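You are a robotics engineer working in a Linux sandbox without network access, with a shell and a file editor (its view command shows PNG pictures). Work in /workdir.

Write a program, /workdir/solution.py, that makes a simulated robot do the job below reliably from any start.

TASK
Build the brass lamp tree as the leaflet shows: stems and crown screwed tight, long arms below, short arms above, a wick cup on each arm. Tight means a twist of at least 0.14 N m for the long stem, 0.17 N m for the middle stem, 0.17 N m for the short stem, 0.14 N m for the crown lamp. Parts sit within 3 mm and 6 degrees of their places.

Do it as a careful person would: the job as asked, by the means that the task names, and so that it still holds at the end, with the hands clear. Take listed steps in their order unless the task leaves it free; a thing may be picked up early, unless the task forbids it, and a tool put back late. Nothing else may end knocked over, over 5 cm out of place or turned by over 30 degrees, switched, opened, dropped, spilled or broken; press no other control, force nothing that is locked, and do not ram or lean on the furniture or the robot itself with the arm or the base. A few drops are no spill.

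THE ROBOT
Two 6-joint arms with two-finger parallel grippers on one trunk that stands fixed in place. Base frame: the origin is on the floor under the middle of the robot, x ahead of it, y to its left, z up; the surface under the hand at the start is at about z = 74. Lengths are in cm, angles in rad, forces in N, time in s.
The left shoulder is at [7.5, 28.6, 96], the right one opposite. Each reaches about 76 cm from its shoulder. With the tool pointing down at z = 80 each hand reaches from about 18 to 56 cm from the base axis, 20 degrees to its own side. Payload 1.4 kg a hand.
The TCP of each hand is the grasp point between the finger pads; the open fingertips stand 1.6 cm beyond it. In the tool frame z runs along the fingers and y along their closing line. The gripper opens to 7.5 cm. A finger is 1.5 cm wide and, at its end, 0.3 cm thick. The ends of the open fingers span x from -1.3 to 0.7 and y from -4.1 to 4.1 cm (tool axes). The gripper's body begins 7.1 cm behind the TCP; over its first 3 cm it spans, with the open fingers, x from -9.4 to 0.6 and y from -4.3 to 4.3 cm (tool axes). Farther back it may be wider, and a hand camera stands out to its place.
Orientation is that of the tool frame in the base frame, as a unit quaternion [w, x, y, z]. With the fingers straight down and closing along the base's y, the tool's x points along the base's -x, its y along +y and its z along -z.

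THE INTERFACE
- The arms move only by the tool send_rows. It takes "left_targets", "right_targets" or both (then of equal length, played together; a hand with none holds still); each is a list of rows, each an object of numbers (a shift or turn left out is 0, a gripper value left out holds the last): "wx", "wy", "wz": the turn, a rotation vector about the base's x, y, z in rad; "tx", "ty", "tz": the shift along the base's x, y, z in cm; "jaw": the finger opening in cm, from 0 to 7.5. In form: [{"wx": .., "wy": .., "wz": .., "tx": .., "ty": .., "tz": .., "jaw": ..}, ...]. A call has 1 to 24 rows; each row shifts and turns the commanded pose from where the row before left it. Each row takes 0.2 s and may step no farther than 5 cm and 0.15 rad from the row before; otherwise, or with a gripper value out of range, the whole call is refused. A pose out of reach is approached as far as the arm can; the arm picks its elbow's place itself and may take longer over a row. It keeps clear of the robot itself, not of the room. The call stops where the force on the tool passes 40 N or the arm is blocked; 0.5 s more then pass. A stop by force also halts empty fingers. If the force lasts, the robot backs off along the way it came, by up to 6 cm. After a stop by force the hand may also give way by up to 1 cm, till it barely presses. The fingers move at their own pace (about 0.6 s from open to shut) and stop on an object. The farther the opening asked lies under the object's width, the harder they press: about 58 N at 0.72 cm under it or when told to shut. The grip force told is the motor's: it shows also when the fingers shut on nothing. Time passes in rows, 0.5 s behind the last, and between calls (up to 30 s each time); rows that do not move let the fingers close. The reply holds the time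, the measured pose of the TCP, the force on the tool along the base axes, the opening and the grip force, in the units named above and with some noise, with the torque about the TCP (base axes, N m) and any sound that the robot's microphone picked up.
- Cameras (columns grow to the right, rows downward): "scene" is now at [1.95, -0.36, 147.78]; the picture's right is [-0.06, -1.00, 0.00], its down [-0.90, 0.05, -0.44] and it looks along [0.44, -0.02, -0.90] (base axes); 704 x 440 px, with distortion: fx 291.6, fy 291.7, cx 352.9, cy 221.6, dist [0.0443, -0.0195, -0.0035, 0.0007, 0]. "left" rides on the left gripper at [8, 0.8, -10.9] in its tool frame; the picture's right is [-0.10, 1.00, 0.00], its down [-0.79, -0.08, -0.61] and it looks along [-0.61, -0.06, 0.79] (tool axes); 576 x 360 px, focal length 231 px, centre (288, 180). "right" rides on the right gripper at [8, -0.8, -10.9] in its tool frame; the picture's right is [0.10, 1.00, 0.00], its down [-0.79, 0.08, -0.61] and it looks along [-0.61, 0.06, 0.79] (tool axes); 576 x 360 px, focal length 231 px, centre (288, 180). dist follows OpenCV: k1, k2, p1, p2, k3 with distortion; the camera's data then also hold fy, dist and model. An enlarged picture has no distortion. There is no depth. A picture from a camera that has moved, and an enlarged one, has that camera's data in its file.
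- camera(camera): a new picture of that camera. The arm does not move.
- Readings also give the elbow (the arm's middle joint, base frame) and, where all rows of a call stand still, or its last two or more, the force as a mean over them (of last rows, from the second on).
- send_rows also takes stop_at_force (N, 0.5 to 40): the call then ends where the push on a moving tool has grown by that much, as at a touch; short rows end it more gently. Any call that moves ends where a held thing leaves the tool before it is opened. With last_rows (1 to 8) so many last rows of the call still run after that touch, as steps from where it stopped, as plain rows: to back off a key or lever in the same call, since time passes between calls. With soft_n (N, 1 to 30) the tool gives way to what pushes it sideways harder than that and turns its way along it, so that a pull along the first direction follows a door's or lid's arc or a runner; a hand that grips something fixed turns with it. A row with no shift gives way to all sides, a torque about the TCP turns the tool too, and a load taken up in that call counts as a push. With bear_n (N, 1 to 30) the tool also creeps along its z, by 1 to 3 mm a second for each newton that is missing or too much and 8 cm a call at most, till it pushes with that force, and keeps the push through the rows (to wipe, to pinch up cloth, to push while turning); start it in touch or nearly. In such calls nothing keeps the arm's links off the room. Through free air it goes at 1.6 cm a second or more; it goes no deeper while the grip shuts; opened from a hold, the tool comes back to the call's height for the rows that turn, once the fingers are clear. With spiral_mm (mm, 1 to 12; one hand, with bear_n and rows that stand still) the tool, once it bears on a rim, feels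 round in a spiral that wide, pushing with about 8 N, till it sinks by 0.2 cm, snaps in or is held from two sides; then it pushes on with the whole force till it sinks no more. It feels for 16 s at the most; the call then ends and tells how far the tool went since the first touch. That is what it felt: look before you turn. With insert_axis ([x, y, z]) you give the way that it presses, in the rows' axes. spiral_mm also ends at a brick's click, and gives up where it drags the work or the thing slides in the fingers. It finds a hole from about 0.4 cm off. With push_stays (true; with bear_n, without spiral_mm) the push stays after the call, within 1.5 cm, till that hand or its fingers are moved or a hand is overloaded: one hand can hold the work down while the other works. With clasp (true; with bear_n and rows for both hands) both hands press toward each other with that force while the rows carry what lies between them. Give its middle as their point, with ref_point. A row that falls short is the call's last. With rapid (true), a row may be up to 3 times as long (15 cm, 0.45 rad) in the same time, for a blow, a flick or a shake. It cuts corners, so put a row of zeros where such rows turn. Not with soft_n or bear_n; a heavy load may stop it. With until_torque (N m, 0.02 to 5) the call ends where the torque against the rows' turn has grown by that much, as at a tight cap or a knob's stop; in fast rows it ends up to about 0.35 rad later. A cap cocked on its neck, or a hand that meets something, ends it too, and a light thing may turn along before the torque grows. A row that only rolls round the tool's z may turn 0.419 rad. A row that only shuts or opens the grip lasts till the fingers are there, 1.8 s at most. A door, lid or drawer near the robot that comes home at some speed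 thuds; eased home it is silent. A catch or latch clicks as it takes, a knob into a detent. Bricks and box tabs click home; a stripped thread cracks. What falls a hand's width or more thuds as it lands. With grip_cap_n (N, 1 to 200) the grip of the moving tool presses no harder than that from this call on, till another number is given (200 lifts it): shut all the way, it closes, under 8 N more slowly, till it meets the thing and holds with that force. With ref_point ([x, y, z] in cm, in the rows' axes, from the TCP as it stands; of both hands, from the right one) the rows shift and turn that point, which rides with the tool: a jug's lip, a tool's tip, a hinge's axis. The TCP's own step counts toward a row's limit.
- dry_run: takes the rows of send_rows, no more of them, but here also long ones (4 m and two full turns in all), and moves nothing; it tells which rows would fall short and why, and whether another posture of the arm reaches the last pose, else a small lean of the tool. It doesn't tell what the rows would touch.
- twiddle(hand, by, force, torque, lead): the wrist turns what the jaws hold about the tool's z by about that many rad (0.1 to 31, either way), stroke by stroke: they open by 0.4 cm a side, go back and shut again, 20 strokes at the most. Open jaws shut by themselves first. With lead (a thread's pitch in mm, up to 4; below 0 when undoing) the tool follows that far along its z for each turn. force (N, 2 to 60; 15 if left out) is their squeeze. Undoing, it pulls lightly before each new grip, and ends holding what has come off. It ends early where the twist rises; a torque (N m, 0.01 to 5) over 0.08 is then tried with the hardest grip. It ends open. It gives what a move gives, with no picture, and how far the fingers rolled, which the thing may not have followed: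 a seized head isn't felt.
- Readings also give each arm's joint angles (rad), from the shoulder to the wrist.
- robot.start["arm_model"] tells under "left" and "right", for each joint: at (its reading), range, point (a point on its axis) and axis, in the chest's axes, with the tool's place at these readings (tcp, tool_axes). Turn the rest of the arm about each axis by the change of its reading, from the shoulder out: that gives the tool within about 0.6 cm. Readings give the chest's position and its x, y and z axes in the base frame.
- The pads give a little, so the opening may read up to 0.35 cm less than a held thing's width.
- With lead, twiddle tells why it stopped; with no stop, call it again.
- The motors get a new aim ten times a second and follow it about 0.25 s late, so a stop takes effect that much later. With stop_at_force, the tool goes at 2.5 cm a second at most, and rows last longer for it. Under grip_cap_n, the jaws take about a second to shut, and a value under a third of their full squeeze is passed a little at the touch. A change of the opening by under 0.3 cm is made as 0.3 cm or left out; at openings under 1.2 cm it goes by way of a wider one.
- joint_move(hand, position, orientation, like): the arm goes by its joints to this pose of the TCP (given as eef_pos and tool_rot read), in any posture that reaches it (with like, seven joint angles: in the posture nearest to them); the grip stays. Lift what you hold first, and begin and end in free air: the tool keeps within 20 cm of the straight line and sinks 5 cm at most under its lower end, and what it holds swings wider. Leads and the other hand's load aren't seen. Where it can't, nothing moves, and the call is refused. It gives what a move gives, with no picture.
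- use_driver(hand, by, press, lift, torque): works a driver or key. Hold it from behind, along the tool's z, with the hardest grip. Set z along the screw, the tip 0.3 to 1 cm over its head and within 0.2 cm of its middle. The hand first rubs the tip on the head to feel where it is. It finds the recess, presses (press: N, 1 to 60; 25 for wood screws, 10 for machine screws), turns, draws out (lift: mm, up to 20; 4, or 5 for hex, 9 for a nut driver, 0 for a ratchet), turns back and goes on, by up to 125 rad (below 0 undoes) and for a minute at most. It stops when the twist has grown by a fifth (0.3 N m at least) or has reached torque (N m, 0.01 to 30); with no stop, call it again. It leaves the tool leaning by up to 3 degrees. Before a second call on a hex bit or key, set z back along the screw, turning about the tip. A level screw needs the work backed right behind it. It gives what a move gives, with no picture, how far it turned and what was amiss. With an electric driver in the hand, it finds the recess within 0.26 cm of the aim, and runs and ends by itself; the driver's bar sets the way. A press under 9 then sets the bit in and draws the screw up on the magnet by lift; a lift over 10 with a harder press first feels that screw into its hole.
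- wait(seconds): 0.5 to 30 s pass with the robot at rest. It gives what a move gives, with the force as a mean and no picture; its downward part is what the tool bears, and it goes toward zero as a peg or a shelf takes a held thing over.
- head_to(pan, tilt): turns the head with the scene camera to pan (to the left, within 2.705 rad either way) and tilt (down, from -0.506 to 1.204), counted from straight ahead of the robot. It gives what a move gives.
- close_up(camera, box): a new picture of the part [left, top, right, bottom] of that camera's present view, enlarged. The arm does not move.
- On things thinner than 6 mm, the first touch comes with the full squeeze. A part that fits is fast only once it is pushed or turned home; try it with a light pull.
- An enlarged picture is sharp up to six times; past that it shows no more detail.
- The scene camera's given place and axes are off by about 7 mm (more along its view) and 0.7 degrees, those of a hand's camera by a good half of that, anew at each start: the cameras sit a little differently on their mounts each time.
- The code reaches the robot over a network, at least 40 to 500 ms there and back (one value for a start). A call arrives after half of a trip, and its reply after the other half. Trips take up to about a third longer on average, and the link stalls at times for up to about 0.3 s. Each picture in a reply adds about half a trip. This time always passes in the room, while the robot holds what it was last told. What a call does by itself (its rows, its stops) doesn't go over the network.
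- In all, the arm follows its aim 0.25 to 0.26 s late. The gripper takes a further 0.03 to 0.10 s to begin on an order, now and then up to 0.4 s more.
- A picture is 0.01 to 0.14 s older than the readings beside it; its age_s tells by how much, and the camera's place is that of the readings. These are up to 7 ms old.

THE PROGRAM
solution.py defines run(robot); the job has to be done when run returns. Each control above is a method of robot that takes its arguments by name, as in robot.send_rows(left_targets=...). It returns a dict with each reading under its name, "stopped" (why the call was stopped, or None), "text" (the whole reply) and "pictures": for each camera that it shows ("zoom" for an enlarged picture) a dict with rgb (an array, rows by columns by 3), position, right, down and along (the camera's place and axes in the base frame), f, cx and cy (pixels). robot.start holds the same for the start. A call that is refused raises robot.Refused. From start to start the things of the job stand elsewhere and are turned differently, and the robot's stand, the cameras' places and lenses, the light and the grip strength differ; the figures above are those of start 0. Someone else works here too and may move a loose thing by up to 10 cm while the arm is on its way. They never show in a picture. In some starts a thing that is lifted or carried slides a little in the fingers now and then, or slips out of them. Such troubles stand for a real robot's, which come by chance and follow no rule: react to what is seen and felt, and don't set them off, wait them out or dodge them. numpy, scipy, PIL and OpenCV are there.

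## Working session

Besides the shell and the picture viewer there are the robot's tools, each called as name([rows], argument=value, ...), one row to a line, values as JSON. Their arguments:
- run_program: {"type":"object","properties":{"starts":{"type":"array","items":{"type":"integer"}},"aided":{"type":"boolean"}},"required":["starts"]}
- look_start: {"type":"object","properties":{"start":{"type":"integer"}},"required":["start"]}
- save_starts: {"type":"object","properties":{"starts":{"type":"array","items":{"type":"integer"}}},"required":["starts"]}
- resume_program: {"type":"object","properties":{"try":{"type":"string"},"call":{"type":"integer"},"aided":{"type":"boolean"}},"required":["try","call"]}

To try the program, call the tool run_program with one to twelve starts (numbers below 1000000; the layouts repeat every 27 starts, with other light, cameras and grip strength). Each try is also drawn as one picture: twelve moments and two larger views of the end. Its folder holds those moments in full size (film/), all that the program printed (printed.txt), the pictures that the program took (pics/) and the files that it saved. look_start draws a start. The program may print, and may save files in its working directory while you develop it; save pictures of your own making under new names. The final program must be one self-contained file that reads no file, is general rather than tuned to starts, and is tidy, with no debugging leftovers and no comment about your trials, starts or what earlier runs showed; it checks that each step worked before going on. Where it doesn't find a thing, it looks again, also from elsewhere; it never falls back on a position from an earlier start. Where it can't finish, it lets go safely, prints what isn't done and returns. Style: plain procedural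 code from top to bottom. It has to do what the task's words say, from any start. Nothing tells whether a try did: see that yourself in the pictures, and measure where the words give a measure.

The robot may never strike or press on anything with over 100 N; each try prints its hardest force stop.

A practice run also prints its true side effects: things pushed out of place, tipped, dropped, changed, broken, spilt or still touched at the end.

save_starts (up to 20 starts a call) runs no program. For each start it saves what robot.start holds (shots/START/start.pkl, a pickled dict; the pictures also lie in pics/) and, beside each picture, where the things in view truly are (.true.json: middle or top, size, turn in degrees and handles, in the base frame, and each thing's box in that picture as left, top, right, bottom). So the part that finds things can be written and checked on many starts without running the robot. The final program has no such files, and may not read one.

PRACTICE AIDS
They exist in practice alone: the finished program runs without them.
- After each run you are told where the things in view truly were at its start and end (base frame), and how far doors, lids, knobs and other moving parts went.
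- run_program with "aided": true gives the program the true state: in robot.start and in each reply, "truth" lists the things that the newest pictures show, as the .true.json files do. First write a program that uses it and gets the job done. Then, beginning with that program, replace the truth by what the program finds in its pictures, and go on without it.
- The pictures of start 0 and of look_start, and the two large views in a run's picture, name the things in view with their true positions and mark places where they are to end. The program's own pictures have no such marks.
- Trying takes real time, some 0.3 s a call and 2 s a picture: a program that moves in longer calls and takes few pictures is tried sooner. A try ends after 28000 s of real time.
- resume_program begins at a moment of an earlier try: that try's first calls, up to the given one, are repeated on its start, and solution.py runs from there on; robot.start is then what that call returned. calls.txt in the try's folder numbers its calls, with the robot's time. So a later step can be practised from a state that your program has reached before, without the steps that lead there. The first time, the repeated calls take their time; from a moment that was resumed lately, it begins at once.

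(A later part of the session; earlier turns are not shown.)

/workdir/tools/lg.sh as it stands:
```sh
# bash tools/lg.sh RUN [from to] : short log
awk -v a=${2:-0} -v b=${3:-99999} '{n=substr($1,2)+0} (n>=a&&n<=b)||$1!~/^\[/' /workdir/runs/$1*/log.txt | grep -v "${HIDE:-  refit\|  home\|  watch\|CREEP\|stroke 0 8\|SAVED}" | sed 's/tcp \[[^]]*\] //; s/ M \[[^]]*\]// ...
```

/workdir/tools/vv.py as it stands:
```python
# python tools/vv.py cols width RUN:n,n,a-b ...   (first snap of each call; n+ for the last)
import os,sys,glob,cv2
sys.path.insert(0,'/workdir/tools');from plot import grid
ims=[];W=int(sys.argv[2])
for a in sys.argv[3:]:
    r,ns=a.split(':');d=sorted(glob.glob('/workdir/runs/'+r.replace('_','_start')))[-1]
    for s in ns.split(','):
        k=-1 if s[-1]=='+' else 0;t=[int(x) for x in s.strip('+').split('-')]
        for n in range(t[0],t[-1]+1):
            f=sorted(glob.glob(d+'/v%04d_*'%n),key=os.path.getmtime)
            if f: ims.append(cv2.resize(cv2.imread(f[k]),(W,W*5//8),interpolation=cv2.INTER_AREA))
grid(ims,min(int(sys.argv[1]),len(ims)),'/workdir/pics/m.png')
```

run_program(starts=[108,109,110,111,112,113,114,116,117,118,121,122])

```text
start 108: the program ran to its end; ended at 2324 s after 1657 calls; force stops 0; side effects: none; picture: runs/038_start108/film.png
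truly, at the start (base frame, cm): lamp foot middle [54.7, 0.5, 76.4], turned -87.0 degrees; four-slot hub middle [66.3, 27.1, 74.9], turned -12.0 degrees; long lamp arm middle [65.4, 5.7, 75.4], turned 54.0 degrees; wick cup middle [51.0, -10.9, 75.4], turned -21.0 degrees; long lamp arm middle [34.3, 1.9, 75.4], turned 154.0 degrees; wick cup middle [46.4, -44.8, 75.4], turned 95.0 degrees; long lamp arm middle [49.8, -21.6, 75.7], turned -178.0 degrees; wick cup middle [28.6, -5.0, 75.4], turned 0.0 degrees; long lamp arm middle [55.9, -16.0, 75.0], turned 85.0 degrees; wick cup middle [35.8, -36.2, 75.4], turned -179.0 degrees; three-slot hub middle [57.4, 11.0, 74.9], turned -90.0 degrees; short lamp arm middle [31.3, -25.8, 75.2], turned 101.0 degrees; wick cup middle [41.8, -36.8, 75.4], turned 92.0 degrees; short lamp arm middle [66.9, -10.9, 75.2], turned -57.0 degrees; wick cup middle [42.2, -30.5, 75.4], turned 32.0 degrees; short lamp arm middle [53.9, -44.4, 75.0], turned -144.0 degrees
truly, at the end (base frame, cm): lamp foot middle [34.2, -51.3, 76.4], turned -9.0 degrees; four-slot hub middle [34.2, -51.3, 85.1], turned -36.0 degrees; long lamp arm middle [28.7, -52.2, 85.9], turned -171.0 degrees; wick cup middle [36.8, -57.1, 95.3], turned -167.0 degrees; long lamp arm middle [39.7, -50.4, 85.9], turned 9.0 degrees; wick cup middle [43.2, -49.8, 88.0], turned 65.0 degrees; long lamp arm middle [33.3, -45.8, 85.9], turned 99.0 degrees; wick cup middle [38.0, -46.2, 95.3], turned 65.0 degrees; long lamp arm middle [35.1, -56.8, 85.9], turned -81.0 degrees; wick cup middle [32.7, -42.2, 88.0], turned -132.0 degrees; three-slot hub middle [34.2, -51.3, 92.3], turned -157.0 degrees; short lamp arm middle [36.7, -48.0, 93.2], turned 53.0 degrees; wick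 cup middle [25.1, -52.7, 88.0], turned 37.0 degrees; short lamp arm middle [30.1, -50.9, 93.2], turned 173.0 degrees; wick cup middle [27.9, -50.6, 95.3], turned -137.0 degrees; short lamp arm middle [35.9, -55.1, 93.2], turned -67.0 degrees
Trouble: the long arm is not where it was
Trouble: the right arm was stopped: stopped in row 9 (right hand): the held thing left the tool; the commanded pose is now the measured one
Trouble: the left arm was stopped: stopped in row 8 (left hand): the held thing left the tool; the commanded pose is now the measured one
Trouble: the right arm was stopped: stopped in row 8 (right hand): the held thing left the tool; the commanded pose is now the measured one
The lamp tree is built.

start 109: the program ran to its end; ended at 2378 s after 1362 calls; force stops 0; side effects: none; picture: runs/038_start109/film.png
truly, at the start (base frame, cm): lamp foot middle [52.5, -8.9, 76.4], turned -161.0 degrees; four-slot hub middle [49.8, 31.4, 74.9], turned -27.0 degrees; long lamp arm middle [68.2, -13.6, 75.4], turned -177.0 degrees; wick cup middle [67.2, 2.0, 75.4], turned -7.0 degrees; long lamp arm middle [68.4, -45.8, 75.4], turned -131.0 degrees; wick cup middle [39.3, -21.3, 75.4], turned -102.0 degrees; long lamp arm middle [50.5, -50.9, 75.4], turned -179.0 degrees; wick cup middle [29.2, -40.3, 75.4], turned 156.0 degrees; long lamp arm middle [40.6, -32.0, 75.4], turned 179.0 degrees; wick cup middle [47.9, -43.3, 75.4], turned 74.0 degrees; three-slot hub middle [39.0, 39.1, 74.9], turned -72.0 degrees; short lamp arm middle [67.3, -24.4, 75.2], turned 86.0 degrees; wick cup middle [39.2, -39.4, 75.4], turned -127.0 degrees; short lamp arm middle [33.5, -24.7, 75.2], turned 178.0 degrees; wick cup middle [40.1,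 -49.9, 75.4], turned 0.0 degrees; short lamp arm middle [68.2, -36.9, 75.2], turned -109.0 degrees
truly, at the end (base frame, cm): lamp foot middle [33.7, -7.9, 76.4], turned 173.0 degrees; four-slot hub middle [33.7, -7.9, 85.1], turned 43.0 degrees; long lamp arm middle [33.8, -2.4, 85.9], turned 88.0 degrees; wick cup middle [29.3, -3.4, 95.3], turned -40.0 degrees; long lamp arm middle [39.3, -8.1, 85.9], turned -2.0 degrees; wick cup middle [33.9, 1.3, 88.0], turned 27.0 degrees; long lamp arm middle [28.1, -7.8, 85.9], turned 178.0 degrees; wick cup middle [42.9, -8.2, 88.0], turned 121.0 degrees; long lamp arm middle [33.5, -13.5, 85.9], turned -92.0 degrees; wick cup middle [31.9, -14.0, 95.3], turned -105.0 degrees; three-slot hub middle [33.7, -7.9, 92.3], turned 44.0 degrees; short lamp arm middle [37.7, -6.9, 93.2], turned 14.0 degrees; wick cup middle [33.4, -17.1, 88.0], turned -56.0 degrees; short lamp arm middle [30.8, -4.9, 93.2], turned 134.0 degrees; wick cup middle [39.8, -6.4, 95.3], turned -23.0 degrees; short lamp arm middle [32.5, -11.9, 93.2], turned -106.0 degrees
The lamp tree is built.

start 110: the program ran to its end; ended at 2858 s after 1554 calls; force stops 0; side effects: none; picture: runs/038_start110/film.png
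truly, at the start (base frame, cm): lamp foot middle [42.1, 27.8, 76.4], turned -146.0 degrees; four-slot hub middle [54.7, 9.8, 74.9], turned 90.0 degrees; long lamp arm middle [67.1, -31.5, 75.4], turned 39.0 degrees; wick cup middle [67.1, -1.7, 75.4], turned -30.0 degrees; long lamp arm middle [48.1, -44.1, 75.4], turned -144.0 degrees; wick cup middle [67.0, -22.2, 75.4], turned 129.0 degrees; long lamp arm middle [41.3, -10.1, 75.4], turned 135.0 degrees; wick cup middle [50.3, 1.5, 75.4], turned 140.0 degrees; long lamp arm middle [69.0, -9.0, 75.4], turned -139.0 degrees; wick cup middle [40.0, -34.3, 75.4], turned 2.0 degrees; three-slot hub middle [67.7, 13.6, 74.9], turned -97.0 degrees; short lamp arm middle [41.0, -24.2, 75.2], turned 6.0 degrees; wick cup middle [41.1, 1.0, 75.4], turned 42.0 degrees; short lamp arm middle [62.1, -48.9, 75.2], turned 51.0 degrees; wick cup middle [38.6, 7.9, 75.4], turned -171.0 degrees; short lamp arm middle [47.4, -35.9, 75.2], turned -169.0 degrees
truly, at the end (base frame, cm): lamp foot middle [34.2, -48.7, 76.4], turned -38.0 degrees; four-slot hub middle [34.2, -48.7, 85.1], turned 61.0 degrees; long lamp arm middle [28.9, -50.3, 85.9], turned -164.0 degrees; wick cup middle [28.9, -52.2, 95.3], turned -90.0 degrees; long lamp arm middle [39.5, -47.1, 85.9], turned 16.0 degrees; wick cup middle [31.6, -39.9, 88.0], turned 71.0 degrees; long lamp arm middle [35.7, -54.0, 85.9], turned -74.0 degrees; wick cup middle [25.4, -51.3, 88.0], turned 68.0 degrees; long lamp arm middle [32.6, -43.4, 85.9], turned 106.0 degrees; wick cup middle [36.8, -57.5, 88.0], turned 115.0 degrees; three-slot hub middle [34.2, -48.7, 92.3], turned 3.0 degrees; short lamp arm middle [37.9, -50.7, 93.2], turned -27.0 degrees; wick cup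 middle [39.8, -51.7, 95.3], turned -24.0 degrees; short lamp arm middle [30.7, -51.0, 93.2], turned -147.0 degrees; wick cup middle [33.9, -42.4, 95.3], turned 112.0 degrees; short lamp arm middle [34.0, -44.6, 93.2], turned 93.0 degrees
Trouble: the cup is not where it was
The lamp tree is built.

start 111: the program ran to its end; ended at 2862 s after 1978 calls; force stops 0; side effects: wj lamp arm5 on the floor; picture: runs/038_start111/film.png
truly, at the start (base frame, cm): lamp foot middle [40.3, 9.7, 76.4], turned -60.0 degrees; four-slot hub middle [30.3, 42.4, 74.9], turned 132.0 degrees; long lamp arm middle [58.7, -34.3, 75.4], turned -106.0 degrees; wick cup middle [29.3, -4.2, 75.4], turned 20.0 degrees; long lamp arm middle [39.6, -39.3, 75.4], turned -170.0 degrees; wick cup middle [55.1, 2.9, 75.4], turned 122.0 degrees; long lamp arm middle [56.6, -12.1, 75.4], turned -77.0 degrees; wick cup middle [51.8, -42.6, 75.4], turned -133.0 degrees; long lamp arm middle [26.3, 4.0, 75.4], turned 135.0 degrees; wick cup middle [29.1, -27.9, 75.4], turned 133.0 degrees; three-slot hub middle [38.0, 32.0, 74.9], turned -146.0 degrees; short lamp arm middle [42.9, -18.5, 75.3], turned -121.0 degrees; wick cup middle [27.1, -18.7, 75.4], turned -116.0 degrees; short lamp arm middle [39.8, -8.7, 75.0], turned 150.0 degrees; wick cup middle [33.5, -21.2, 75.4], turned -1.0 degrees; short lamp arm middle [23.1, -34.6, 75.2], turned -106.0 degrees
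truly, at the end (base frame, cm): lamp foot middle [32.6, -51.6, 76.4], turned 99.0 degrees; four-slot hub middle [32.5, -51.6, 85.1], turned -35.0 degrees; long lamp arm middle [33.4, -57.1, 86.0], turned -80.0 degrees; wick cup middle [29.3, -4.2, 75.4], turned 20.0 degrees; long lamp arm middle [27.1, -52.6, 85.9], turned -170.0 degrees; wick cup middle [55.1, 2.9, 75.4], turned 122.0 degrees; long lamp arm middle [31.6, -46.1, 85.9], turned 100.0 degrees; wick cup middle [51.8, -42.6, 75.4], turned -133.0 degrees; long lamp arm middle [38.0, -50.7, 86.0], turned 10.0 degrees; wick cup middle [29.1, -27.9, 75.4], turned 133.0 degrees; three-slot hub middle [32.5, -51.6, 92.3], turned -121.0 degrees; short lamp arm middle [28.9, -53.7, 93.2], turned -151.0 degrees; wick cup middle [27.1, -18.7, 75.4], turned -116.0 degrees; short lamp arm middle [56.9, -36.1, 0.5], turned -140.0 degrees; wick cup middle [33.5, -21.2, 75.4], turned -1.0 degrees; short lamp arm middle [32.6, -47.5, 93.2], turned 89.0 degrees
Trouble: the long stem is not where it was
Trouble: the right arm was stopped: stopped in row 6 (right hand): the held thing left the tool; the commanded pose is now the measured one
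Trouble: the long arm does not go in
Trouble: the fingers missed the short arm
Trouble: no short arm is to be seen
Trouble: no short arm is to be seen
Trouble: no short arm is to be seen
Trouble: no short arm is to be seen
Trouble: no short arm is to be seen
Trouble: no short arm is to be seen
Trouble: no short arm is to be seen
Trouble: no short arm is to be seen
Trouble: no short arm is to be seen
Trouble: no short arm is to be seen
Not done: short arm, crown, cup, cup, cup, cup, cup, cup, cup

start 112: the program ran to its end; ended at 2438 s after 1692 calls; force stops 0; side effects: none; picture: runs/038_start112/film.png
truly, at the start (base frame, cm): lamp foot middle [43.4, -5.0, 76.4], turned -179.0 degrees; four-slot hub middle [44.4, 22.2, 74.9], turned 80.0 degrees; long lamp arm middle [53.7, -21.6, 75.9], turned -20.0 degrees; wick cup middle [42.4, -15.6, 75.4], turned 66.0 degrees; long lamp arm middle [67.0, -27.4, 75.4], turned -110.0 degrees; wick cup middle [31.9, -32.7, 75.4], turned -21.0 degrees; long lamp arm middle [55.6, -41.3, 76.2], turned -118.0 degrees; wick cup middle [46.3, -29.1, 75.4], turned 100.0 degrees; long lamp arm middle [67.8, -43.4, 75.4], turned 112.0 degrees; wick cup middle [32.3, -51.7, 75.4], turned -94.0 degrees; three-slot hub middle [32.0, 2.1, 74.9], turned -164.0 degrees; short lamp arm middle [43.6, -52.1, 75.2], turned 89.0 degrees; wick cup middle [61.7, -0.8, 75.4], turned -129.0 degrees; short lamp arm middle [51.8, -54.6, 75.2], turned 102.0 degrees; wick cup middle [33.2, -5.1, 75.4], turned 159.0 degrees; short lamp arm middle [56.2, -51.7, 75.2], turned 100.0 degrees
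truly, at the end (base frame, cm): lamp foot middle [33.6, -35.8, 76.4], turned 123.0 degrees; four-slot hub middle [33.6, -35.8, 85.1], turned 75.0 degrees; long lamp arm middle [36.4, -40.6, 85.9], turned -60.0 degrees; wick cup middle [38.0, -40.4, 95.3], turned 162.0 degrees; long lamp arm middle [28.8, -38.6, 85.9], turned -150.0 degrees; wick cup middle [38.2, -43.7, 88.0], turned 29.0 degrees; long lamp arm middle [38.4, -33.0, 85.9], turned 30.0 degrees; wick cup middle [41.5, -31.2, 88.0], turned -30.0 degrees; long lamp arm middle [30.8, -31.0, 85.9], turned 120.0 degrees; wick cup middle [25.6, -40.4, 88.0], turned 152.0 degrees; three-slot hub middle [33.6, -35.8, 92.3], turned -136.0 degrees; short lamp arm middle [29.5, -36.7, 93.2], turned -166.0 degrees; wick cup middle [27.4, -37.2, 95.3], turned -129.0 degrees; short lamp arm middle [34.8, -31.8, 93.2], turned 74.0 degrees; wick cup middle [35.4, -29.7, 95.3], turned -125.0 degrees; short lamp arm middle [36.5, -38.8, 93.2], turned -46.0 degrees
Trouble: the middle stem is not where it was
Trouble: the right arm was stopped: stopped in row 6 (right hand): the held thing left the tool; the commanded pose is now the measured one
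Trouble: the right arm was stopped: stopped in row 8 (right hand): the held thing left the tool; the commanded pose is now the measured one
The lamp tree is built.

start 113: the program ran to its end; ended at 1986 s after 1397 calls; force stops 0; side effects: none; picture: runs/038_start113/film.png
truly, at the start (base frame, cm): lamp foot middle [47.7, -0.8, 76.4], turned -84.0 degrees; four-slot hub middle [35.6, 12.7, 74.9], turned -29.0 degrees; long lamp arm middle [41.9, -23.7, 75.4], turned -157.0 degrees; wick cup middle [29.8, -24.7, 75.4], turned 164.0 degrees; long lamp arm middle [50.0, -23.7, 76.2], turned 116.0 degrees; wick cup middle [34.6, -10.1, 75.4], turned -26.0 degrees; long lamp arm middle [45.9, -14.8, 75.4], turned 90.0 degrees; wick cup middle [53.7, -50.0, 75.4], turned 50.0 degrees; long lamp arm middle [56.6, -44.5, 74.5], turned -20.0 degrees; wick cup middle [36.8, -33.7, 75.4], turned -99.0 degrees; three-slot hub middle [67.9, 36.6, 74.9], turned -148.0 degrees; short lamp arm middle [62.7, -13.4, 75.2], turned 111.0 degrees; wick cup middle [28.5, -36.5, 75.4], turned -23.0 degrees; short lamp arm middle [35.5, -47.2, 75.2], turned 21.0 degrees; wick cup middle [62.1, -24.7, 75.4], turned -150.0 degrees; short lamp arm middle [44.8, -40.6, 75.2], turned 91.0 degrees
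truly, at the end (base frame, cm): lamp foot middle [31.4, -10.0, 76.4], turned 31.0 degrees; four-slot hub middle [31.4, -10.0, 85.1], turned 128.0 degrees; long lamp arm middle [25.9, -9.3, 85.9], turned 173.0 degrees; wick cup middle [30.2, -19.1, 88.0], turned -178.0 degrees; long lamp arm middle [36.9, -10.7, 85.9], turned -7.0 degrees; wick cup middle [36.6, -13.6, 95.3], turned 106.0 degrees; long lamp arm middle [30.7, -15.5, 85.9], turned -97.0 degrees; wick cup middle [32.0, -3.7, 95.3], turned 174.0 degrees; long lamp arm middle [32.1, -4.5, 85.9], turned 83.0 degrees; wick cup middle [40.5, -11.2, 88.0], turned -118.0 degrees; three-slot hub middle [31.4, -10.0, 92.3], turned 115.0 degrees; short lamp arm middle [27.7, -11.8, 93.2], turned -155.0 degrees; wick cup middle [32.5, -0.9, 88.0], turned 119.0 degrees; short lamp arm middle [34.8, -12.4, 93.2], turned -35.0 degrees; wick cup middle [25.7, -12.7, 95.3], turned -97.0 degrees; short lamp arm middle [31.8, -5.9, 93.2], turned 85.0 degrees
The lamp tree is built.

start 114: the program ran to its end; ended at 2255 s after 1567 calls; force stops 0; side effects: none; picture: runs/038_start114/film.png
truly, at the start (base frame, cm): lamp foot middle [52.6, 1.8, 76.4], turned 140.0 degrees; four-slot hub middle [42.8, 24.7, 74.9], turned 126.0 degrees; long lamp arm middle [62.1, -41.5, 75.4], turned 76.0 degrees; wick cup middle [40.3, -11.5, 75.4], turned 54.0 degrees; long lamp arm middle [47.4, -16.5, 75.4], turned -105.0 degrees; wick cup middle [41.3, -26.5, 75.4], turned 43.0 degrees; long lamp arm middle [31.2, -8.6, 75.4], turned 127.0 degrees; wick cup middle [29.3, -19.6, 75.4], turned -122.0 degrees; wick cup middle [44.7, -53.2, 75.4], turned 169.0 degrees; three-slot hub middle [70.1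, 19.2, 74.9], turned -31.0 degrees; short lamp arm middle [60.9, -16.6, 75.2], turned 69.0 degrees; wick cup middle [37.8, -46.3, 75.4], turned 32.0 degrees; short lamp arm middle [53.3, -37.1, 75.3], turned -89.0 degrees; wick cup middle [65.5, -26.5, 75.4], turned 43.0 degrees; short lamp arm middle [25.1, -38.4, 75.2], turned 3.0 degrees; wick cup middle [32.0, -28.0, 75.4], turned -81.0 degrees
truly, at the end (base frame, cm): lamp foot middle [38.0, -30.8, 76.4], turned -53.0 degrees; four-slot hub middle [38.1, -30.8, 85.1], turned 94.0 degrees; long lamp arm middle [33.9, -27.1, 85.9], turned 139.0 degrees; wick cup middle [31.2, -24.7, 88.0], turned 107.0 degrees; long lamp arm middle [42.3, -34.5, 85.9], turned -41.0 degrees; wick cup middle [35.6, -36.6, 95.3], turned 52.0 degrees; long lamp arm middle [41.8, -26.6, 85.9], turned 49.0 degrees; wick cup middle [44.9, -36.9, 88.0], turned 65.0 degrees; long lamp arm middle [34.4, -34.9, 85.9], turned -132.0 degrees; wick cup middle [34.3, -25.7, 95.3], turned 64.0 degrees; three-slot hub middle [38.1, -30.8, 92.3], turned 157.0 degrees; short lamp arm middle [36.4, -34.6, 93.2], turned -113.0 degrees; wick cup middle [44.2, -23.9, 88.0], turned 126.0 degrees; short lamp arm middle [35.6, -27.4, 93.2], turned 127.0 degrees; wick cup middle [44.4, -30.0, 95.3], turned 49.0 degrees; short lamp arm middle [42.2, -30.3, 93.2], turned 7.0 degrees
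The lamp tree is built.

start 116: the program ran to its end; ended at 2468 s after 1774 calls; force stops 0; side effects: none; picture: runs/038_start116/film.png
truly, at the start (base frame, cm): lamp foot middle [53.2, -5.2, 76.4], turned 2.0 degrees; four-slot hub middle [33.7, -9.1, 74.9], turned -34.0 degrees; long lamp arm middle [68.4, -25.7, 75.4], turned -82.0 degrees; wick cup middle [43.1, -16.2, 75.4], turned 129.0 degrees; wick cup middle [64.0, -11.9, 75.4], turned -32.0 degrees; long lamp arm middle [31.8, -17.6, 75.4], turned -129.0 degrees; wick cup middle [32.3, -41.3, 75.4], turned 8.0 degrees; long lamp arm middle [65.2, -1.9, 75.4], turned -89.0 degrees; wick cup middle [61.8, -56.3, 75.4], turned 41.0 degrees; three-slot hub middle [37.1, 13.2, 74.9], turned 52.0 degrees; wick cup middle [36.0, -28.1, 75.4], turned -104.0 degrees; short lamp arm middle [53.8, -20.2, 75.1], turned 29.0 degrees; wick cup middle [39.5, -47.2, 75.4], turned 2.0 degrees; short lamp arm middle [47.3, -26.2, 75.2], turned 99.0 degrees; wick cup middle [42.5, -41.1, 75.4], turned 173.0 degrees; long stem middle [38.5, 1.7, 75.3], turned -37.0 degrees
truly, at the end (base frame, cm): lamp foot middle [34.1, -11.7, 76.4], turned 174.0 degrees; four-slot hub middle [34.0, -11.6, 85.1], turned 127.0 degrees; long lamp arm middle [39.6, -12.4, 85.9], turned -8.0 degrees; wick cup middle [32.9, -5.4, 95.3], turned -54.0 degrees; long lamp arm middle [34.8, -6.1, 85.9], turned 82.0 degrees; wick cup middle [43.1, -12.9, 88.0], turned 65.0 degrees; long lamp arm middle [33.2, -17.1, 85.9], turned -98.0 degrees; wick cup middle [32.7, -20.7, 88.0], turned 77.0 degrees; long lamp arm middle [28.5, -10.9, 85.9], turned 172.0 degrees; wick cup middle [29.1, -15.8, 95.3], turned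 150.0 degrees; three-slot hub middle [34.0, -11.7, 92.3], turned 10.0 degrees; short lamp arm middle [30.8, -14.3, 93.2], turned -140.0 degrees; wick cup middle [24.9, -10.4, 88.0], turned -31.0 degrees; short lamp arm middle [33.3, -7.6, 93.2], turned 100.0 degrees; wick cup middle [40.0, -13.8, 95.3], turned 4.0 degrees; short lamp arm middle [38.0, -13.1, 93.2], turned -20.0 degrees
Trouble: the long arm is not in its place
Trouble: the long arm did not stay as it was set down
Trouble: the fingers missed the short arm
Trouble: the right arm was stopped: stopped in row 14 (right hand): the held thing left the tool; the commanded pose is now the measured one
The lamp tree is built.

start 117: the program ran to its end; ended at 2377 s after 1577 calls; force stops 0; side effects: none; picture: runs/038_start117/film.png
truly, at the start (base frame, cm): lamp foot middle [51.5, 2.8, 76.4], turned -106.0 degrees; four-slot hub middle [48.4, 20.0, 74.9], turned 60.0 degrees; long lamp arm middle [52.3, -8.3, 75.9], turned -21.0 degrees; wick cup middle [31.7, -2.8, 75.4], turned -135.0 degrees; long lamp arm middle [68.8, 12.8, 75.4], turned 170.0 degrees; wick cup middle [68.0, -23.9, 75.4], turned 135.0 degrees; long lamp arm middle [49.7, -28.8, 74.5], turned -83.0 degrees; wick cup middle [69.0, 4.5, 75.4], turned -74.0 degrees; long lamp arm middle [41.1, -25.8, 75.4], turned -49.0 degrees; wick cup middle [41.6, -11.2, 75.4], turned -90.0 degrees; three-slot hub middle [31.8, 5.6, 74.9], turned 172.0 degrees; short lamp arm middle [69.8, -15.2, 75.2], turned 176.0 degrees; wick cup middle [33.3, -26.1, 75.4], turned 50.0 degrees; short lamp arm middle [69.4, -30.6, 75.2], turned -166.0 degrees; wick cup middle [45.9, -38.2, 75.4], turned -95.0 degrees; short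 lamp arm middle [54.8, -42.0, 75.2], turned 56.0 degrees
truly, at the end (base frame, cm): lamp foot middle [33.7, -45.8, 76.4], turned 148.0 degrees; four-slot hub middle [33.7, -45.8, 85.1], turned -20.0 degrees; long lamp arm middle [28.7, -48.2, 85.9], turned -155.0 degrees; wick cup middle [39.7, -47.7, 95.3], turned 142.0 degrees; long lamp arm middle [31.4, -40.8, 85.9], turned 115.0 degrees; wick cup middle [29.0, -50.1, 95.3], turned 138.0 degrees; long lamp arm middle [38.8, -43.5, 85.9], turned 25.0 degrees; wick cup middle [32.2, -39.6, 95.3], turned -171.0 degrees; long lamp arm middle [36.1, -50.9, 85.9], turned -65.0 degrees; wick cup middle [25.3, -49.7, 88.0], turned 135.0 degrees; three-slot hub middle [33.7, -45.8, 92.3], turned 13.0 degrees; short lamp arm middle [32.8, -41.8, 93.2], turned 103.0 degrees; wick cup middle [42.1, -42.0, 88.0], turned 25.0 degrees; short lamp arm middle [30.6, -48.6, 93.2], turned -137.0 degrees; wick cup middle [37.6, -54.2, 88.0], turned -104.0 degrees; short lamp arm middle [37.7, -47.1, 93.2], turned -17.0 degrees
Trouble: the foot is not where it was
Trouble: the right arm was stopped: stopped in row 7 (right hand): the held thing left the tool; the commanded pose is now the measured one
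Trouble: the right arm was stopped: stopped in row 8 (right hand): the held thing left the tool; the commanded pose is now the measured one
The lamp tree is built.

start 118: the program ran to its end; ended at 1892 s after 1300 calls; force stops 0; side effects: none; picture: runs/038_start118/film.png
truly, at the start (base frame, cm): lamp foot middle [41.1, -6.6, 76.4], turned 169.0 degrees; four-slot hub middle [38.6, -26.7, 74.9], turned 7.0 degrees; long lamp arm middle [63.4, -24.4, 75.4], turned -9.0 degrees; wick cup middle [52.9, -6.4, 75.4], turned 75.0 degrees; long lamp arm middle [46.1, -24.5, 74.9], turned -115.0 degrees; wick cup middle [65.5, -9.4, 75.4], turned 163.0 degrees; long lamp arm middle [37.2, -48.4, 75.4], turned -42.0 degrees; wick cup middle [37.4, -34.5, 75.4], turned 163.0 degrees; long lamp arm middle [46.6, -42.4, 75.7], turned -171.0 degrees; three-slot hub middle [33.6, 11.9, 74.9], turned -136.0 degrees; short lamp arm middle [61.1, -19.5, 75.2], turned 164.0 degrees; wick cup middle [29.9, -22.4, 75.4], turned 122.0 degrees; short lamp arm middle [62.1, -34.2, 75.2], turned 160.0 degrees; wick cup middle [28.4, -3.5, 75.4], turned -18.0 degrees; short lamp arm middle [61.8, -43.7, 75.2], turned 147.0 degrees; wick cup middle [28.1, -40.3, 75.4], turned -90.0 degrees
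truly, at the end (base frame, cm): lamp foot middle [32.1, -8.2, 76.4], turned 141.0 degrees; four-slot hub middle [32.0, -8.2, 85.1], turned -152.0 degrees; long lamp arm middle [26.7, -6.6, 85.9], turned 163.0 degrees; wick cup middle [29.4, -17.0, 88.0], turned 136.0 degrees; long lamp arm middle [33.6, -2.8, 85.9], turned 73.0 degrees; wick cup middle [26.3, -10.9, 95.3], turned 122.0 degrees; long lamp arm middle [37.3, -9.8, 85.9], turned -17.0 degrees; wick cup middle [40.8, -10.8, 88.0], turned 105.0 degrees; long lamp arm middle [30.4, -13.5, 85.9], turned -107.0 degrees; wick cup middle [37.3, -11.8, 95.3], turned -63.0 degrees; three-slot hub middle [32.1, -8.2, 92.3], turned -5.0 degrees; short lamp arm middle [28.3, -9.9, 93.2], turned -155.0 degrees; wick cup middle [23.2, -5.6, 88.0], turned -144.0 degrees; short lamp arm middle [32.4, -4.0, 93.2], turned 85.0 degrees; wick cup middle [34.6, 0.6, 88.0], turned 110.0 degrees; short lamp arm middle [35.5, -10.5, 93.2], turned -35.0 degrees
The lamp tree is built.

start 121: the program ran to its end; ended at 2243 s after 1493 calls; force stops 0; side effects: none; picture: runs/038_start121/film.png
truly, at the start (base frame, cm): lamp foot middle [48.7, 3.7, 76.4], turned 157.0 degrees; four-slot hub middle [33.9, 4.7, 74.9], turned 24.0 degrees; long lamp arm middle [67.5, 7.2, 75.4], turned 108.0 degrees; wick cup middle [42.9, -8.1, 75.4], turned -4.0 degrees; long lamp arm middle [65.1, -22.3, 75.4], turned 48.0 degrees; wick cup middle [79.0, -34.3, 75.4], turned -178.0 degrees; long lamp arm middle [61.2, -46.3, 75.4], turned -91.0 degrees; wick cup middle [35.8, -4.1, 75.4], turned -91.0 degrees; long lamp arm middle [33.0, -12.1, 75.4], turned -99.0 degrees; wick cup middle [41.1, -38.6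, 75.4], turned -115.0 degrees; three-slot hub middle [65.6, 17.9, 74.9], turned -93.0 degrees; short lamp arm middle [52.0, -45.8, 75.2], turned -108.0 degrees; wick cup middle [68.6, -11.6, 75.4], turned -149.0 degrees; short lamp arm middle [55.2, -27.5, 75.4], turned -33.0 degrees; wick cup middle [45.2, -28.9, 75.4], turned 111.0 degrees; short lamp arm middle [38.9, -26.8, 75.2], turned -93.0 degrees
truly, at the end (base frame, cm): lamp foot middle [34.0, -51.3, 76.4], turned 47.0 degrees; four-slot hub middle [34.0, -51.3, 85.1], turned 146.0 degrees; long lamp arm middle [32.9, -45.9, 85.9], turned 101.0 degrees; wick cup middle [43.0, -49.5, 88.0], turned -9.0 degrees; long lamp arm middle [39.4, -50.2, 85.9], turned 11.0 degrees; wick cup middle [33.9, -57.7, 95.3], turned 91.0 degrees; long lamp arm middle [35.1, -56.8, 85.9], turned -79.0 degrees; wick cup middle [39.5, -48.1, 95.3], turned 71.0 degrees; long lamp arm middle [28.5, -52.4, 85.9], turned -169.0 degrees; wick cup middle [32.1, -42.3, 88.0], turned -47.0 degrees; three-slot hub middle [34.0, -51.3, 92.3], turned -60.0 degrees; short lamp arm middle [30.4, -49.2, 93.2], turned 150.0 degrees; wick cup middle [28.5, -48.1, 95.3], turned -139.0 degrees; short lamp arm middle [34.0, -55.4, 93.2], turned -90.0 degrees; wick cup middle [24.9, -53.2, 88.0], turned 61.0 degrees; short lamp arm middle [37.6, -49.2, 93.2], turned 30.0 degrees
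Trouble: the foot is not where it was
Trouble: the cup had to be swept into reach
The lamp tree is built.

start 122: the program ran to its end; ended at 3064 s after 2307 calls; force stops 0; side effects: wj lamp cup3 is still touched; picture: runs/038_start122/film.png
truly, at the start (base frame, cm): lamp foot middle [50.6, 3.4, 76.4], turned 80.0 degrees; four-slot hub middle [37.9, 21.8, 74.9], turned -106.0 degrees; long lamp arm middle [54.5, -10.5, 76.2], turned 152.0 degrees; wick cup middle [38.4, 14.1, 75.4], turned 37.0 degrees; long lamp arm middle [63.7, 1.6, 75.4], turned -128.0 degrees; wick cup middle [38.5, -11.9, 75.4], turned -110.0 degrees; long lamp arm middle [63.6, -6.4, 75.4], turned -29.0 degrees; wick cup middle [41.2, -33.8, 75.4], turned -157.0 degrees; long lamp arm middle [36.6, -22.3, 75.4], turned 85.0 degrees; wick cup middle [77.6, -30.4, 75.4], turned -145.0 degrees; three-slot hub middle [47.2, 30.5, 74.9], turned 4.0 degrees; short lamp arm middle [65.0, -20.8, 75.2], turned -51.0 degrees; wick cup middle [51.5, 17.2, 75.4], turned -128.0 degrees; short lamp arm middle [48.5, -38.5, 75.2], turned -56.0 degrees; wick cup middle [48.3, -30.9, 75.4], turned 102.0 degrees; short lamp arm middle [57.0, -32.8, 76.0], turned -132.0 degrees
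truly, at the end (base frame, cm): lamp foot middle [33.9, -46.2, 76.4], turned -118.0 degrees; four-slot hub middle [33.9, -46.1, 85.1], turned 67.0 degrees; long lamp arm middle [31.8, -41.0, 85.9], turned 112.0 degrees; wick cup middle [29.8, -41.3, 95.3], turned -164.0 degrees; long lamp arm middle [28.7, -48.2, 85.9], turned -158.0 degrees; wick cup middle [30.4, -37.6, 88.0], turned 29.0 degrees; long lamp arm middle [36.0, -51.3, 85.9], turned -68.0 degrees; wick cup middle [25.3, -49.5, 88.0], turned 47.0 degrees; long lamp arm middle [39.0, -44.0, 85.9], turned 22.0 degrees; wick cup middle [40.2, -45.1, 98.1], turned 150.0 degrees; three-slot hub middle [33.9, -46.2, 92.3], turned 160.0 degrees; short lamp arm middle [32.4, -50.1, 93.2], turned -110.0 degrees; wick cup middle [31.6, -52.1, 95.3], turned -150.0 degrees; short lamp arm middle [38.0, -45.5, 93.2], turned 10.0 degrees; wick cup middle [37.4, -54.6, 88.0], turned -105.0 degrees; short lamp arm middle [31.2, -43.0, 93.2], turned 130.0 degrees
Trouble: the cup had to be swept into reach
Trouble: the middle stem is not where it was
Trouble: the long arm does not go in
Trouble: the long arm does not go in
Trouble: the right arm was stopped: stopped in row 7 (right hand): the held thing left the tool; the commanded pose is now the measured one
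TimeUp()
```

```bash
cd /workdir; cat exp/dog.py; for d in runs/038_*; do tail -1 $d/log.txt | tr '\n' ' '; done; echo; grep "PICK\|TROUBLE\|SITE\|SWEEP\|SET DOWN" runs/038_start111/log.txt | cut -c1-130 | sed -n '1,8p;20,48p'
```

```text
import signal, faulthandler
class TimeUp(BaseException): pass
def watchdog(seconds):
    def ring(*a): raise TimeUp()
    try: faulthandler.dump_traceback_later(seconds+90,exit=True,file=open('hang.txt','w'))
    except Exception as e: print('no faulthandler',e)
    try: signal.signal(signal.SIGALRM,ring);signal.alarm(seconds)
    except Exception as e: print('no alarm',e)
[1657 2324s] cpu 180 mem 222 [1362 2377s] cpu 149 mem 229 [1554 2858s] cpu 200 mem 230 [1978 2862s] cpu 219 mem 225 [1692 2438s] cpu 175 mem 230 [1397 1986s] cpu 167 mem 197 [1567 2255s] cpu 174 mem 205 [1774 2468s] cpu 207 mem 225 [1577 2376s] cpu 186 mem 241 [1300 1892s] cpu 145 mem 191 [1493 2243s] cpu 202 mem 288 [2306 3059s] cpu 245 mem 338 
[54 82s] SITE right [ 32.2 -51.1] D 34.1 crowd 1.5 cost 6.7
[54 82s] PICK the foot right [40.7 10.1 76.4] up 1.00 w 2.58 lean 16 cost 0.04 elbow 1.15
[69 110s] SET DOWN [ 32.2 -51.1  74. ] up 1.00
[80 130s] PICK the long stem left [66.9 38.7 75.2] up -0.11 w 2.78 lean 45 cost 3.10 elbow 1.33
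[95 154s] SET DOWN [38.5 16.5 75.7] up -0.10
[105 169s] PICK the long stem right [39.4 11.5 75.7] up 0.01 w 2.78 lean 33 cost 0.29 elbow 1.26
[113 186s] TROUBLE the long stem is not where it was
[161 238s] PICK the long stem left [40.4 22.5 75.2] up -0.12 w 2.78 lean 5 cost 1.97 elbow 1.80
[527 870s] SET DOWN [34.9  0.6 74. ] up 1.00
[536 883s] PICK the three-slot hub right [35.   0.7 75.1] up 1.00 w 5.00 lean 0 cost 0.00 elbow 1.35
[583 946s] PICK the short stem right [54.9 -4.7 75.1] up 0.05 w 2.16 lean 22 cost 0.55 elbow 1.03
[668 1122s] PICK the long arm right [ 39.8 -38.9  75.5] up 0.99 w 0.50 lean 52 cost 0.46 elbow 2.64
[720 1191s] PICK the long arm right [26.6  4.4 75.5] up 0.99 w 0.50 lean 4 cost 0.50 elbow 1.72
[768 1257s] PICK the long arm right [ 59.  -34.   75.4] up 0.99 w 0.50 lean 14 cost 1.46 elbow 0.78
[986 1511s] TROUBLE the long arm does not go in
[989 1515s] SET DOWN [ 43.5 -44.   75.8] up 0.99
[1047 1591s] PICK the long arm right [ 46.1 -41.1  75.4] up 0.99 w 0.50 lean 3 cost 0.17 elbow 1.48
[1090 1646s] PICK the long arm left [ 57.  -11.7  75.4] up 0.99 w 0.50 lean 50 cost 1.82 elbow 1.02
[1105 1668s] SET DOWN [28.1  9.8 75.8] up 0.99
[1115 1683s] PICK the long arm right [30.1  5.4 75.5] up 0.99 w 0.50 lean 55 cost 0.46 elbow 2.14
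[1174 1773s] PICK the short arm right [ 43.3 -18.1  75.3] up 0.00 w 0.57 lean 38 cost 2.80 elbow 2.33
[1190 1800s] SET DOWN [ 42.5 -40.1  75.7] up 0.97
[1200 1816s] PICK the short arm right [ 42.2 -38.2  75.3] up 0.96 w 0.50 lean 28 cost 0.04 elbow 2.24
[1243 1884s] PICK the short arm right [40.2 -8.4 75. ] up 0.05 w 2.85 lean 5 cost 4.67 elbow 1.69
[1258 1908s] SET DOWN [ 47.9 -38.8  74.3] up 0.00
[1268 1922s] PICK the short arm right [ 45.4 -39.   74.4] up -0.01 w 2.85 lean 2 cost 4.64 elbow 1.57
[1280 1936s] SET DOWN [37.3  6.6 74.3] up 0.00
[1291 1957s] PICK the short arm left [38.7  4.7 74.5] up 0.00 w 2.63 lean 6 cost 4.55 elbow 1.45
[1306 1984s] TROUBLE the fingers missed the short arm
[1371 2067s] PICK the short arm right [ 23.4 -34.3  75.2] up 0.96 w 0.50 lean 9 cost 1.09 elbow 2.65
[1385 2091s] SET DOWN [ 42.5 -36.2  75.7] up 0.97
[1395 2106s] PICK the short arm right [ 40.5 -35.2  75.3] up 0.96 w 0.50 lean 27 cost 0.22 elbow 2.33
[1442 2169s] TROUBLE no short arm is to be seen
[1503 2251s] TROUBLE no short arm is to be seen
[1562 2324s] TROUBLE no short arm is to be seen
[1622 2400s] TROUBLE no short arm is to be seen
[1680 2476s] TROUBLE no short arm is to be seen
```

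```bash
cd /workdir && HIDE='SAVED\|restate\|CREEP\|refit\|STRAY' W=170 bash tools/lg.sh 038_start111 1243 1345 | grep -v "^ \|^Trace\|^<\|FOOT\|HUB\|arms" | head -50; grep -n "SOUND" runs/038_start111/log.txt | cut -c1-200; python tools/vv.py 3 520 038_111:1250-1253,1275-1277,1291-1306
```

```text
[1243 1884s] thing short arm 3 0.72 first 0.73 n 1 [-0.4 -0.1 0.4] [ 41. -9. -10.]
[1243 1884s] watch 3 0.79 [0.8 0.74 0.68] [174. 226. 258.]
[1243 1884s] SEAT short arm [-0. 0.4 0.2] [ 8. 43. -1.]
[1243 1884s] PICK the short arm right [40.2 -8.4 75. ] up 0.05 w 2.85 lean 5 cost 4.67 elbow 1.69
[1248 1895s] thing short arm 1 0.66 first 0.68 n 2 [ 2.6 0.6 -0.9] [-33. -1. 47.]
[1249 1897s] home 1 [ 2.2 -1.1 -15.2] -> [0.4 0.6 0.5] [ 2. -7. 4.]
[1250 1897s] thing short arm 1 0.71 first 0.72 n 1 [ 0.4 1. -0.6] [-13. -6. -2.]
[1251 1899s] home 1 [ 0.9 2.1 -12.6] -> [-0.9 -0.9 0.1] [ 2. 1. -2.]
[1255 1904s] home 3 [-0.3 0.8 -1.4] -> [ 0.6 -0.4 0.9] [-6. -7. 1.]
[1256 1905s] jaw 2.79
[1257 1908s] home 0 [ 0.3 -0.4 0.2] -> [ 0.3 -0.4 0.2] [ 3. -1. -1.]
[1258 1908s] thing short arm 1 0.67 first 0.68 n 26 [-0.7 -0.9 -1. ] [ 8. 19. 25.]
[1258 1908s] SET DOWN [ 47.9 -38.8 74.3] up 0.00
[1262 1913s] thing short arm 1 0.70 first 0.71 n 1 [-0.3 -0. 0. ] [12. -5. 1.]
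[1264 1916s] home 1 [-1.4 -0.8 -3.4] -> [1.6 0. 0.1] [ 1. -5. 1.]
[1268 1922s] thing short arm 1 0.68 first 0.70 n 2 [-1. -1.6 -0.7] [ -6. -32. 3.]
[1268 1922s] PICK the short arm right [ 45.4 -39. 74.4] up -0.01 w 2.85 lean 2 cost 4.64 elbow 1.57
[1272 1926s] thing short arm 1 0.69 first 0.71 n 1 [ 1.8 1.7 -0.3] [ 9. -7. 1.]
[1273 1928s] home 1 [ 0.6 1.7 -13.4] -> [-0.9 0.9 -1. ] [-1. 7. 5.]
[1274 1928s] thing short arm 1 0.71 first 0.73 n 1 [-0.8 0.5 -1.1] [3. 3. 0.]
[1275 1929s] home 1 [ -1.9 1.6 -13.9] -> [0.3 1.1 0.8] [-1. -8. 5.]
[1277 1932s] home 1 [-0.5 -1.7 -0.7] -> [0.9 0.7 0.4] [ 1. -8. 3.]
[1278 1934s] jaw 2.77
[1279 1936s] home 0 [ 2.3 -0.6 0.8] -> [ 2.3 -0.6 0.8] [-1. -5. -1.]
[1280 1936s] thing short arm 1 0.68 first 0.68 n 23 [ 0.7 -0.9 -0.6] [12. 10. 26.]
[1280 1936s] SET DOWN [37.3 6.6 74.3] up 0.00
[1286 1949s] thing short arm 1 0.69 first 0.69 n 1 [ 0.2 -0. -0.3] [ 4. 3. -1.]
[1287 1951s] home 0 [ 0. -1.1 -1.8] -> [ 0. -1.1 -1.8] [-4. 5. 8.]
[1291 1957s] thing short arm 1 0.70 first 0.71 n 1 [ 0.2 -0.2 -0.1] [26. 25. -2.]
[1291 1957s] PICK the short arm left [38.7 4.7 74.5] up 0.00 w 2.63 lean 6 cost 4.55 elbow 1.45
[1299 1975s] thing short arm 1 0.62 first 0.64 n 2 [ 0.2 -2.5 2.2] [-10. -10. 3.]
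[1300 1977s] home 1 [-0.8 -0.9 -8.2] -> [-0.6 -0.4 -1.5] [-1. -1. 4.]
[1301 1977s] thing short arm 1 0.66 first 0.67 n 2 [-0.1 -0.4 -0.1] [-9. -4. 2.]
[1302 1979s] home 1 [ -0.8 -0.8 -13. ] -> [0.4 0.4 2. ] [ 5. -5. -2.]
[1305 1983s] home 2 [ 0. -0.3 -2.1] -> [-0.1 -1.1 0.6] [ 2. 0. -2.]
[1306 1984s] SOUND heard: thud
[1306 1984s] jaw 0.0
[1306 1984s] TROUBLE the fingers missed the short arm
[1307 1986s] SOUND heard: thud, thud
[1330 2011s] lookout 38 77 2.92 hid 0.71 [35. 16. 94.]
1114:[1306 1984s] SOUND heard: thud
1118:[1307 1986s] SOUND heard: thud, thud
```

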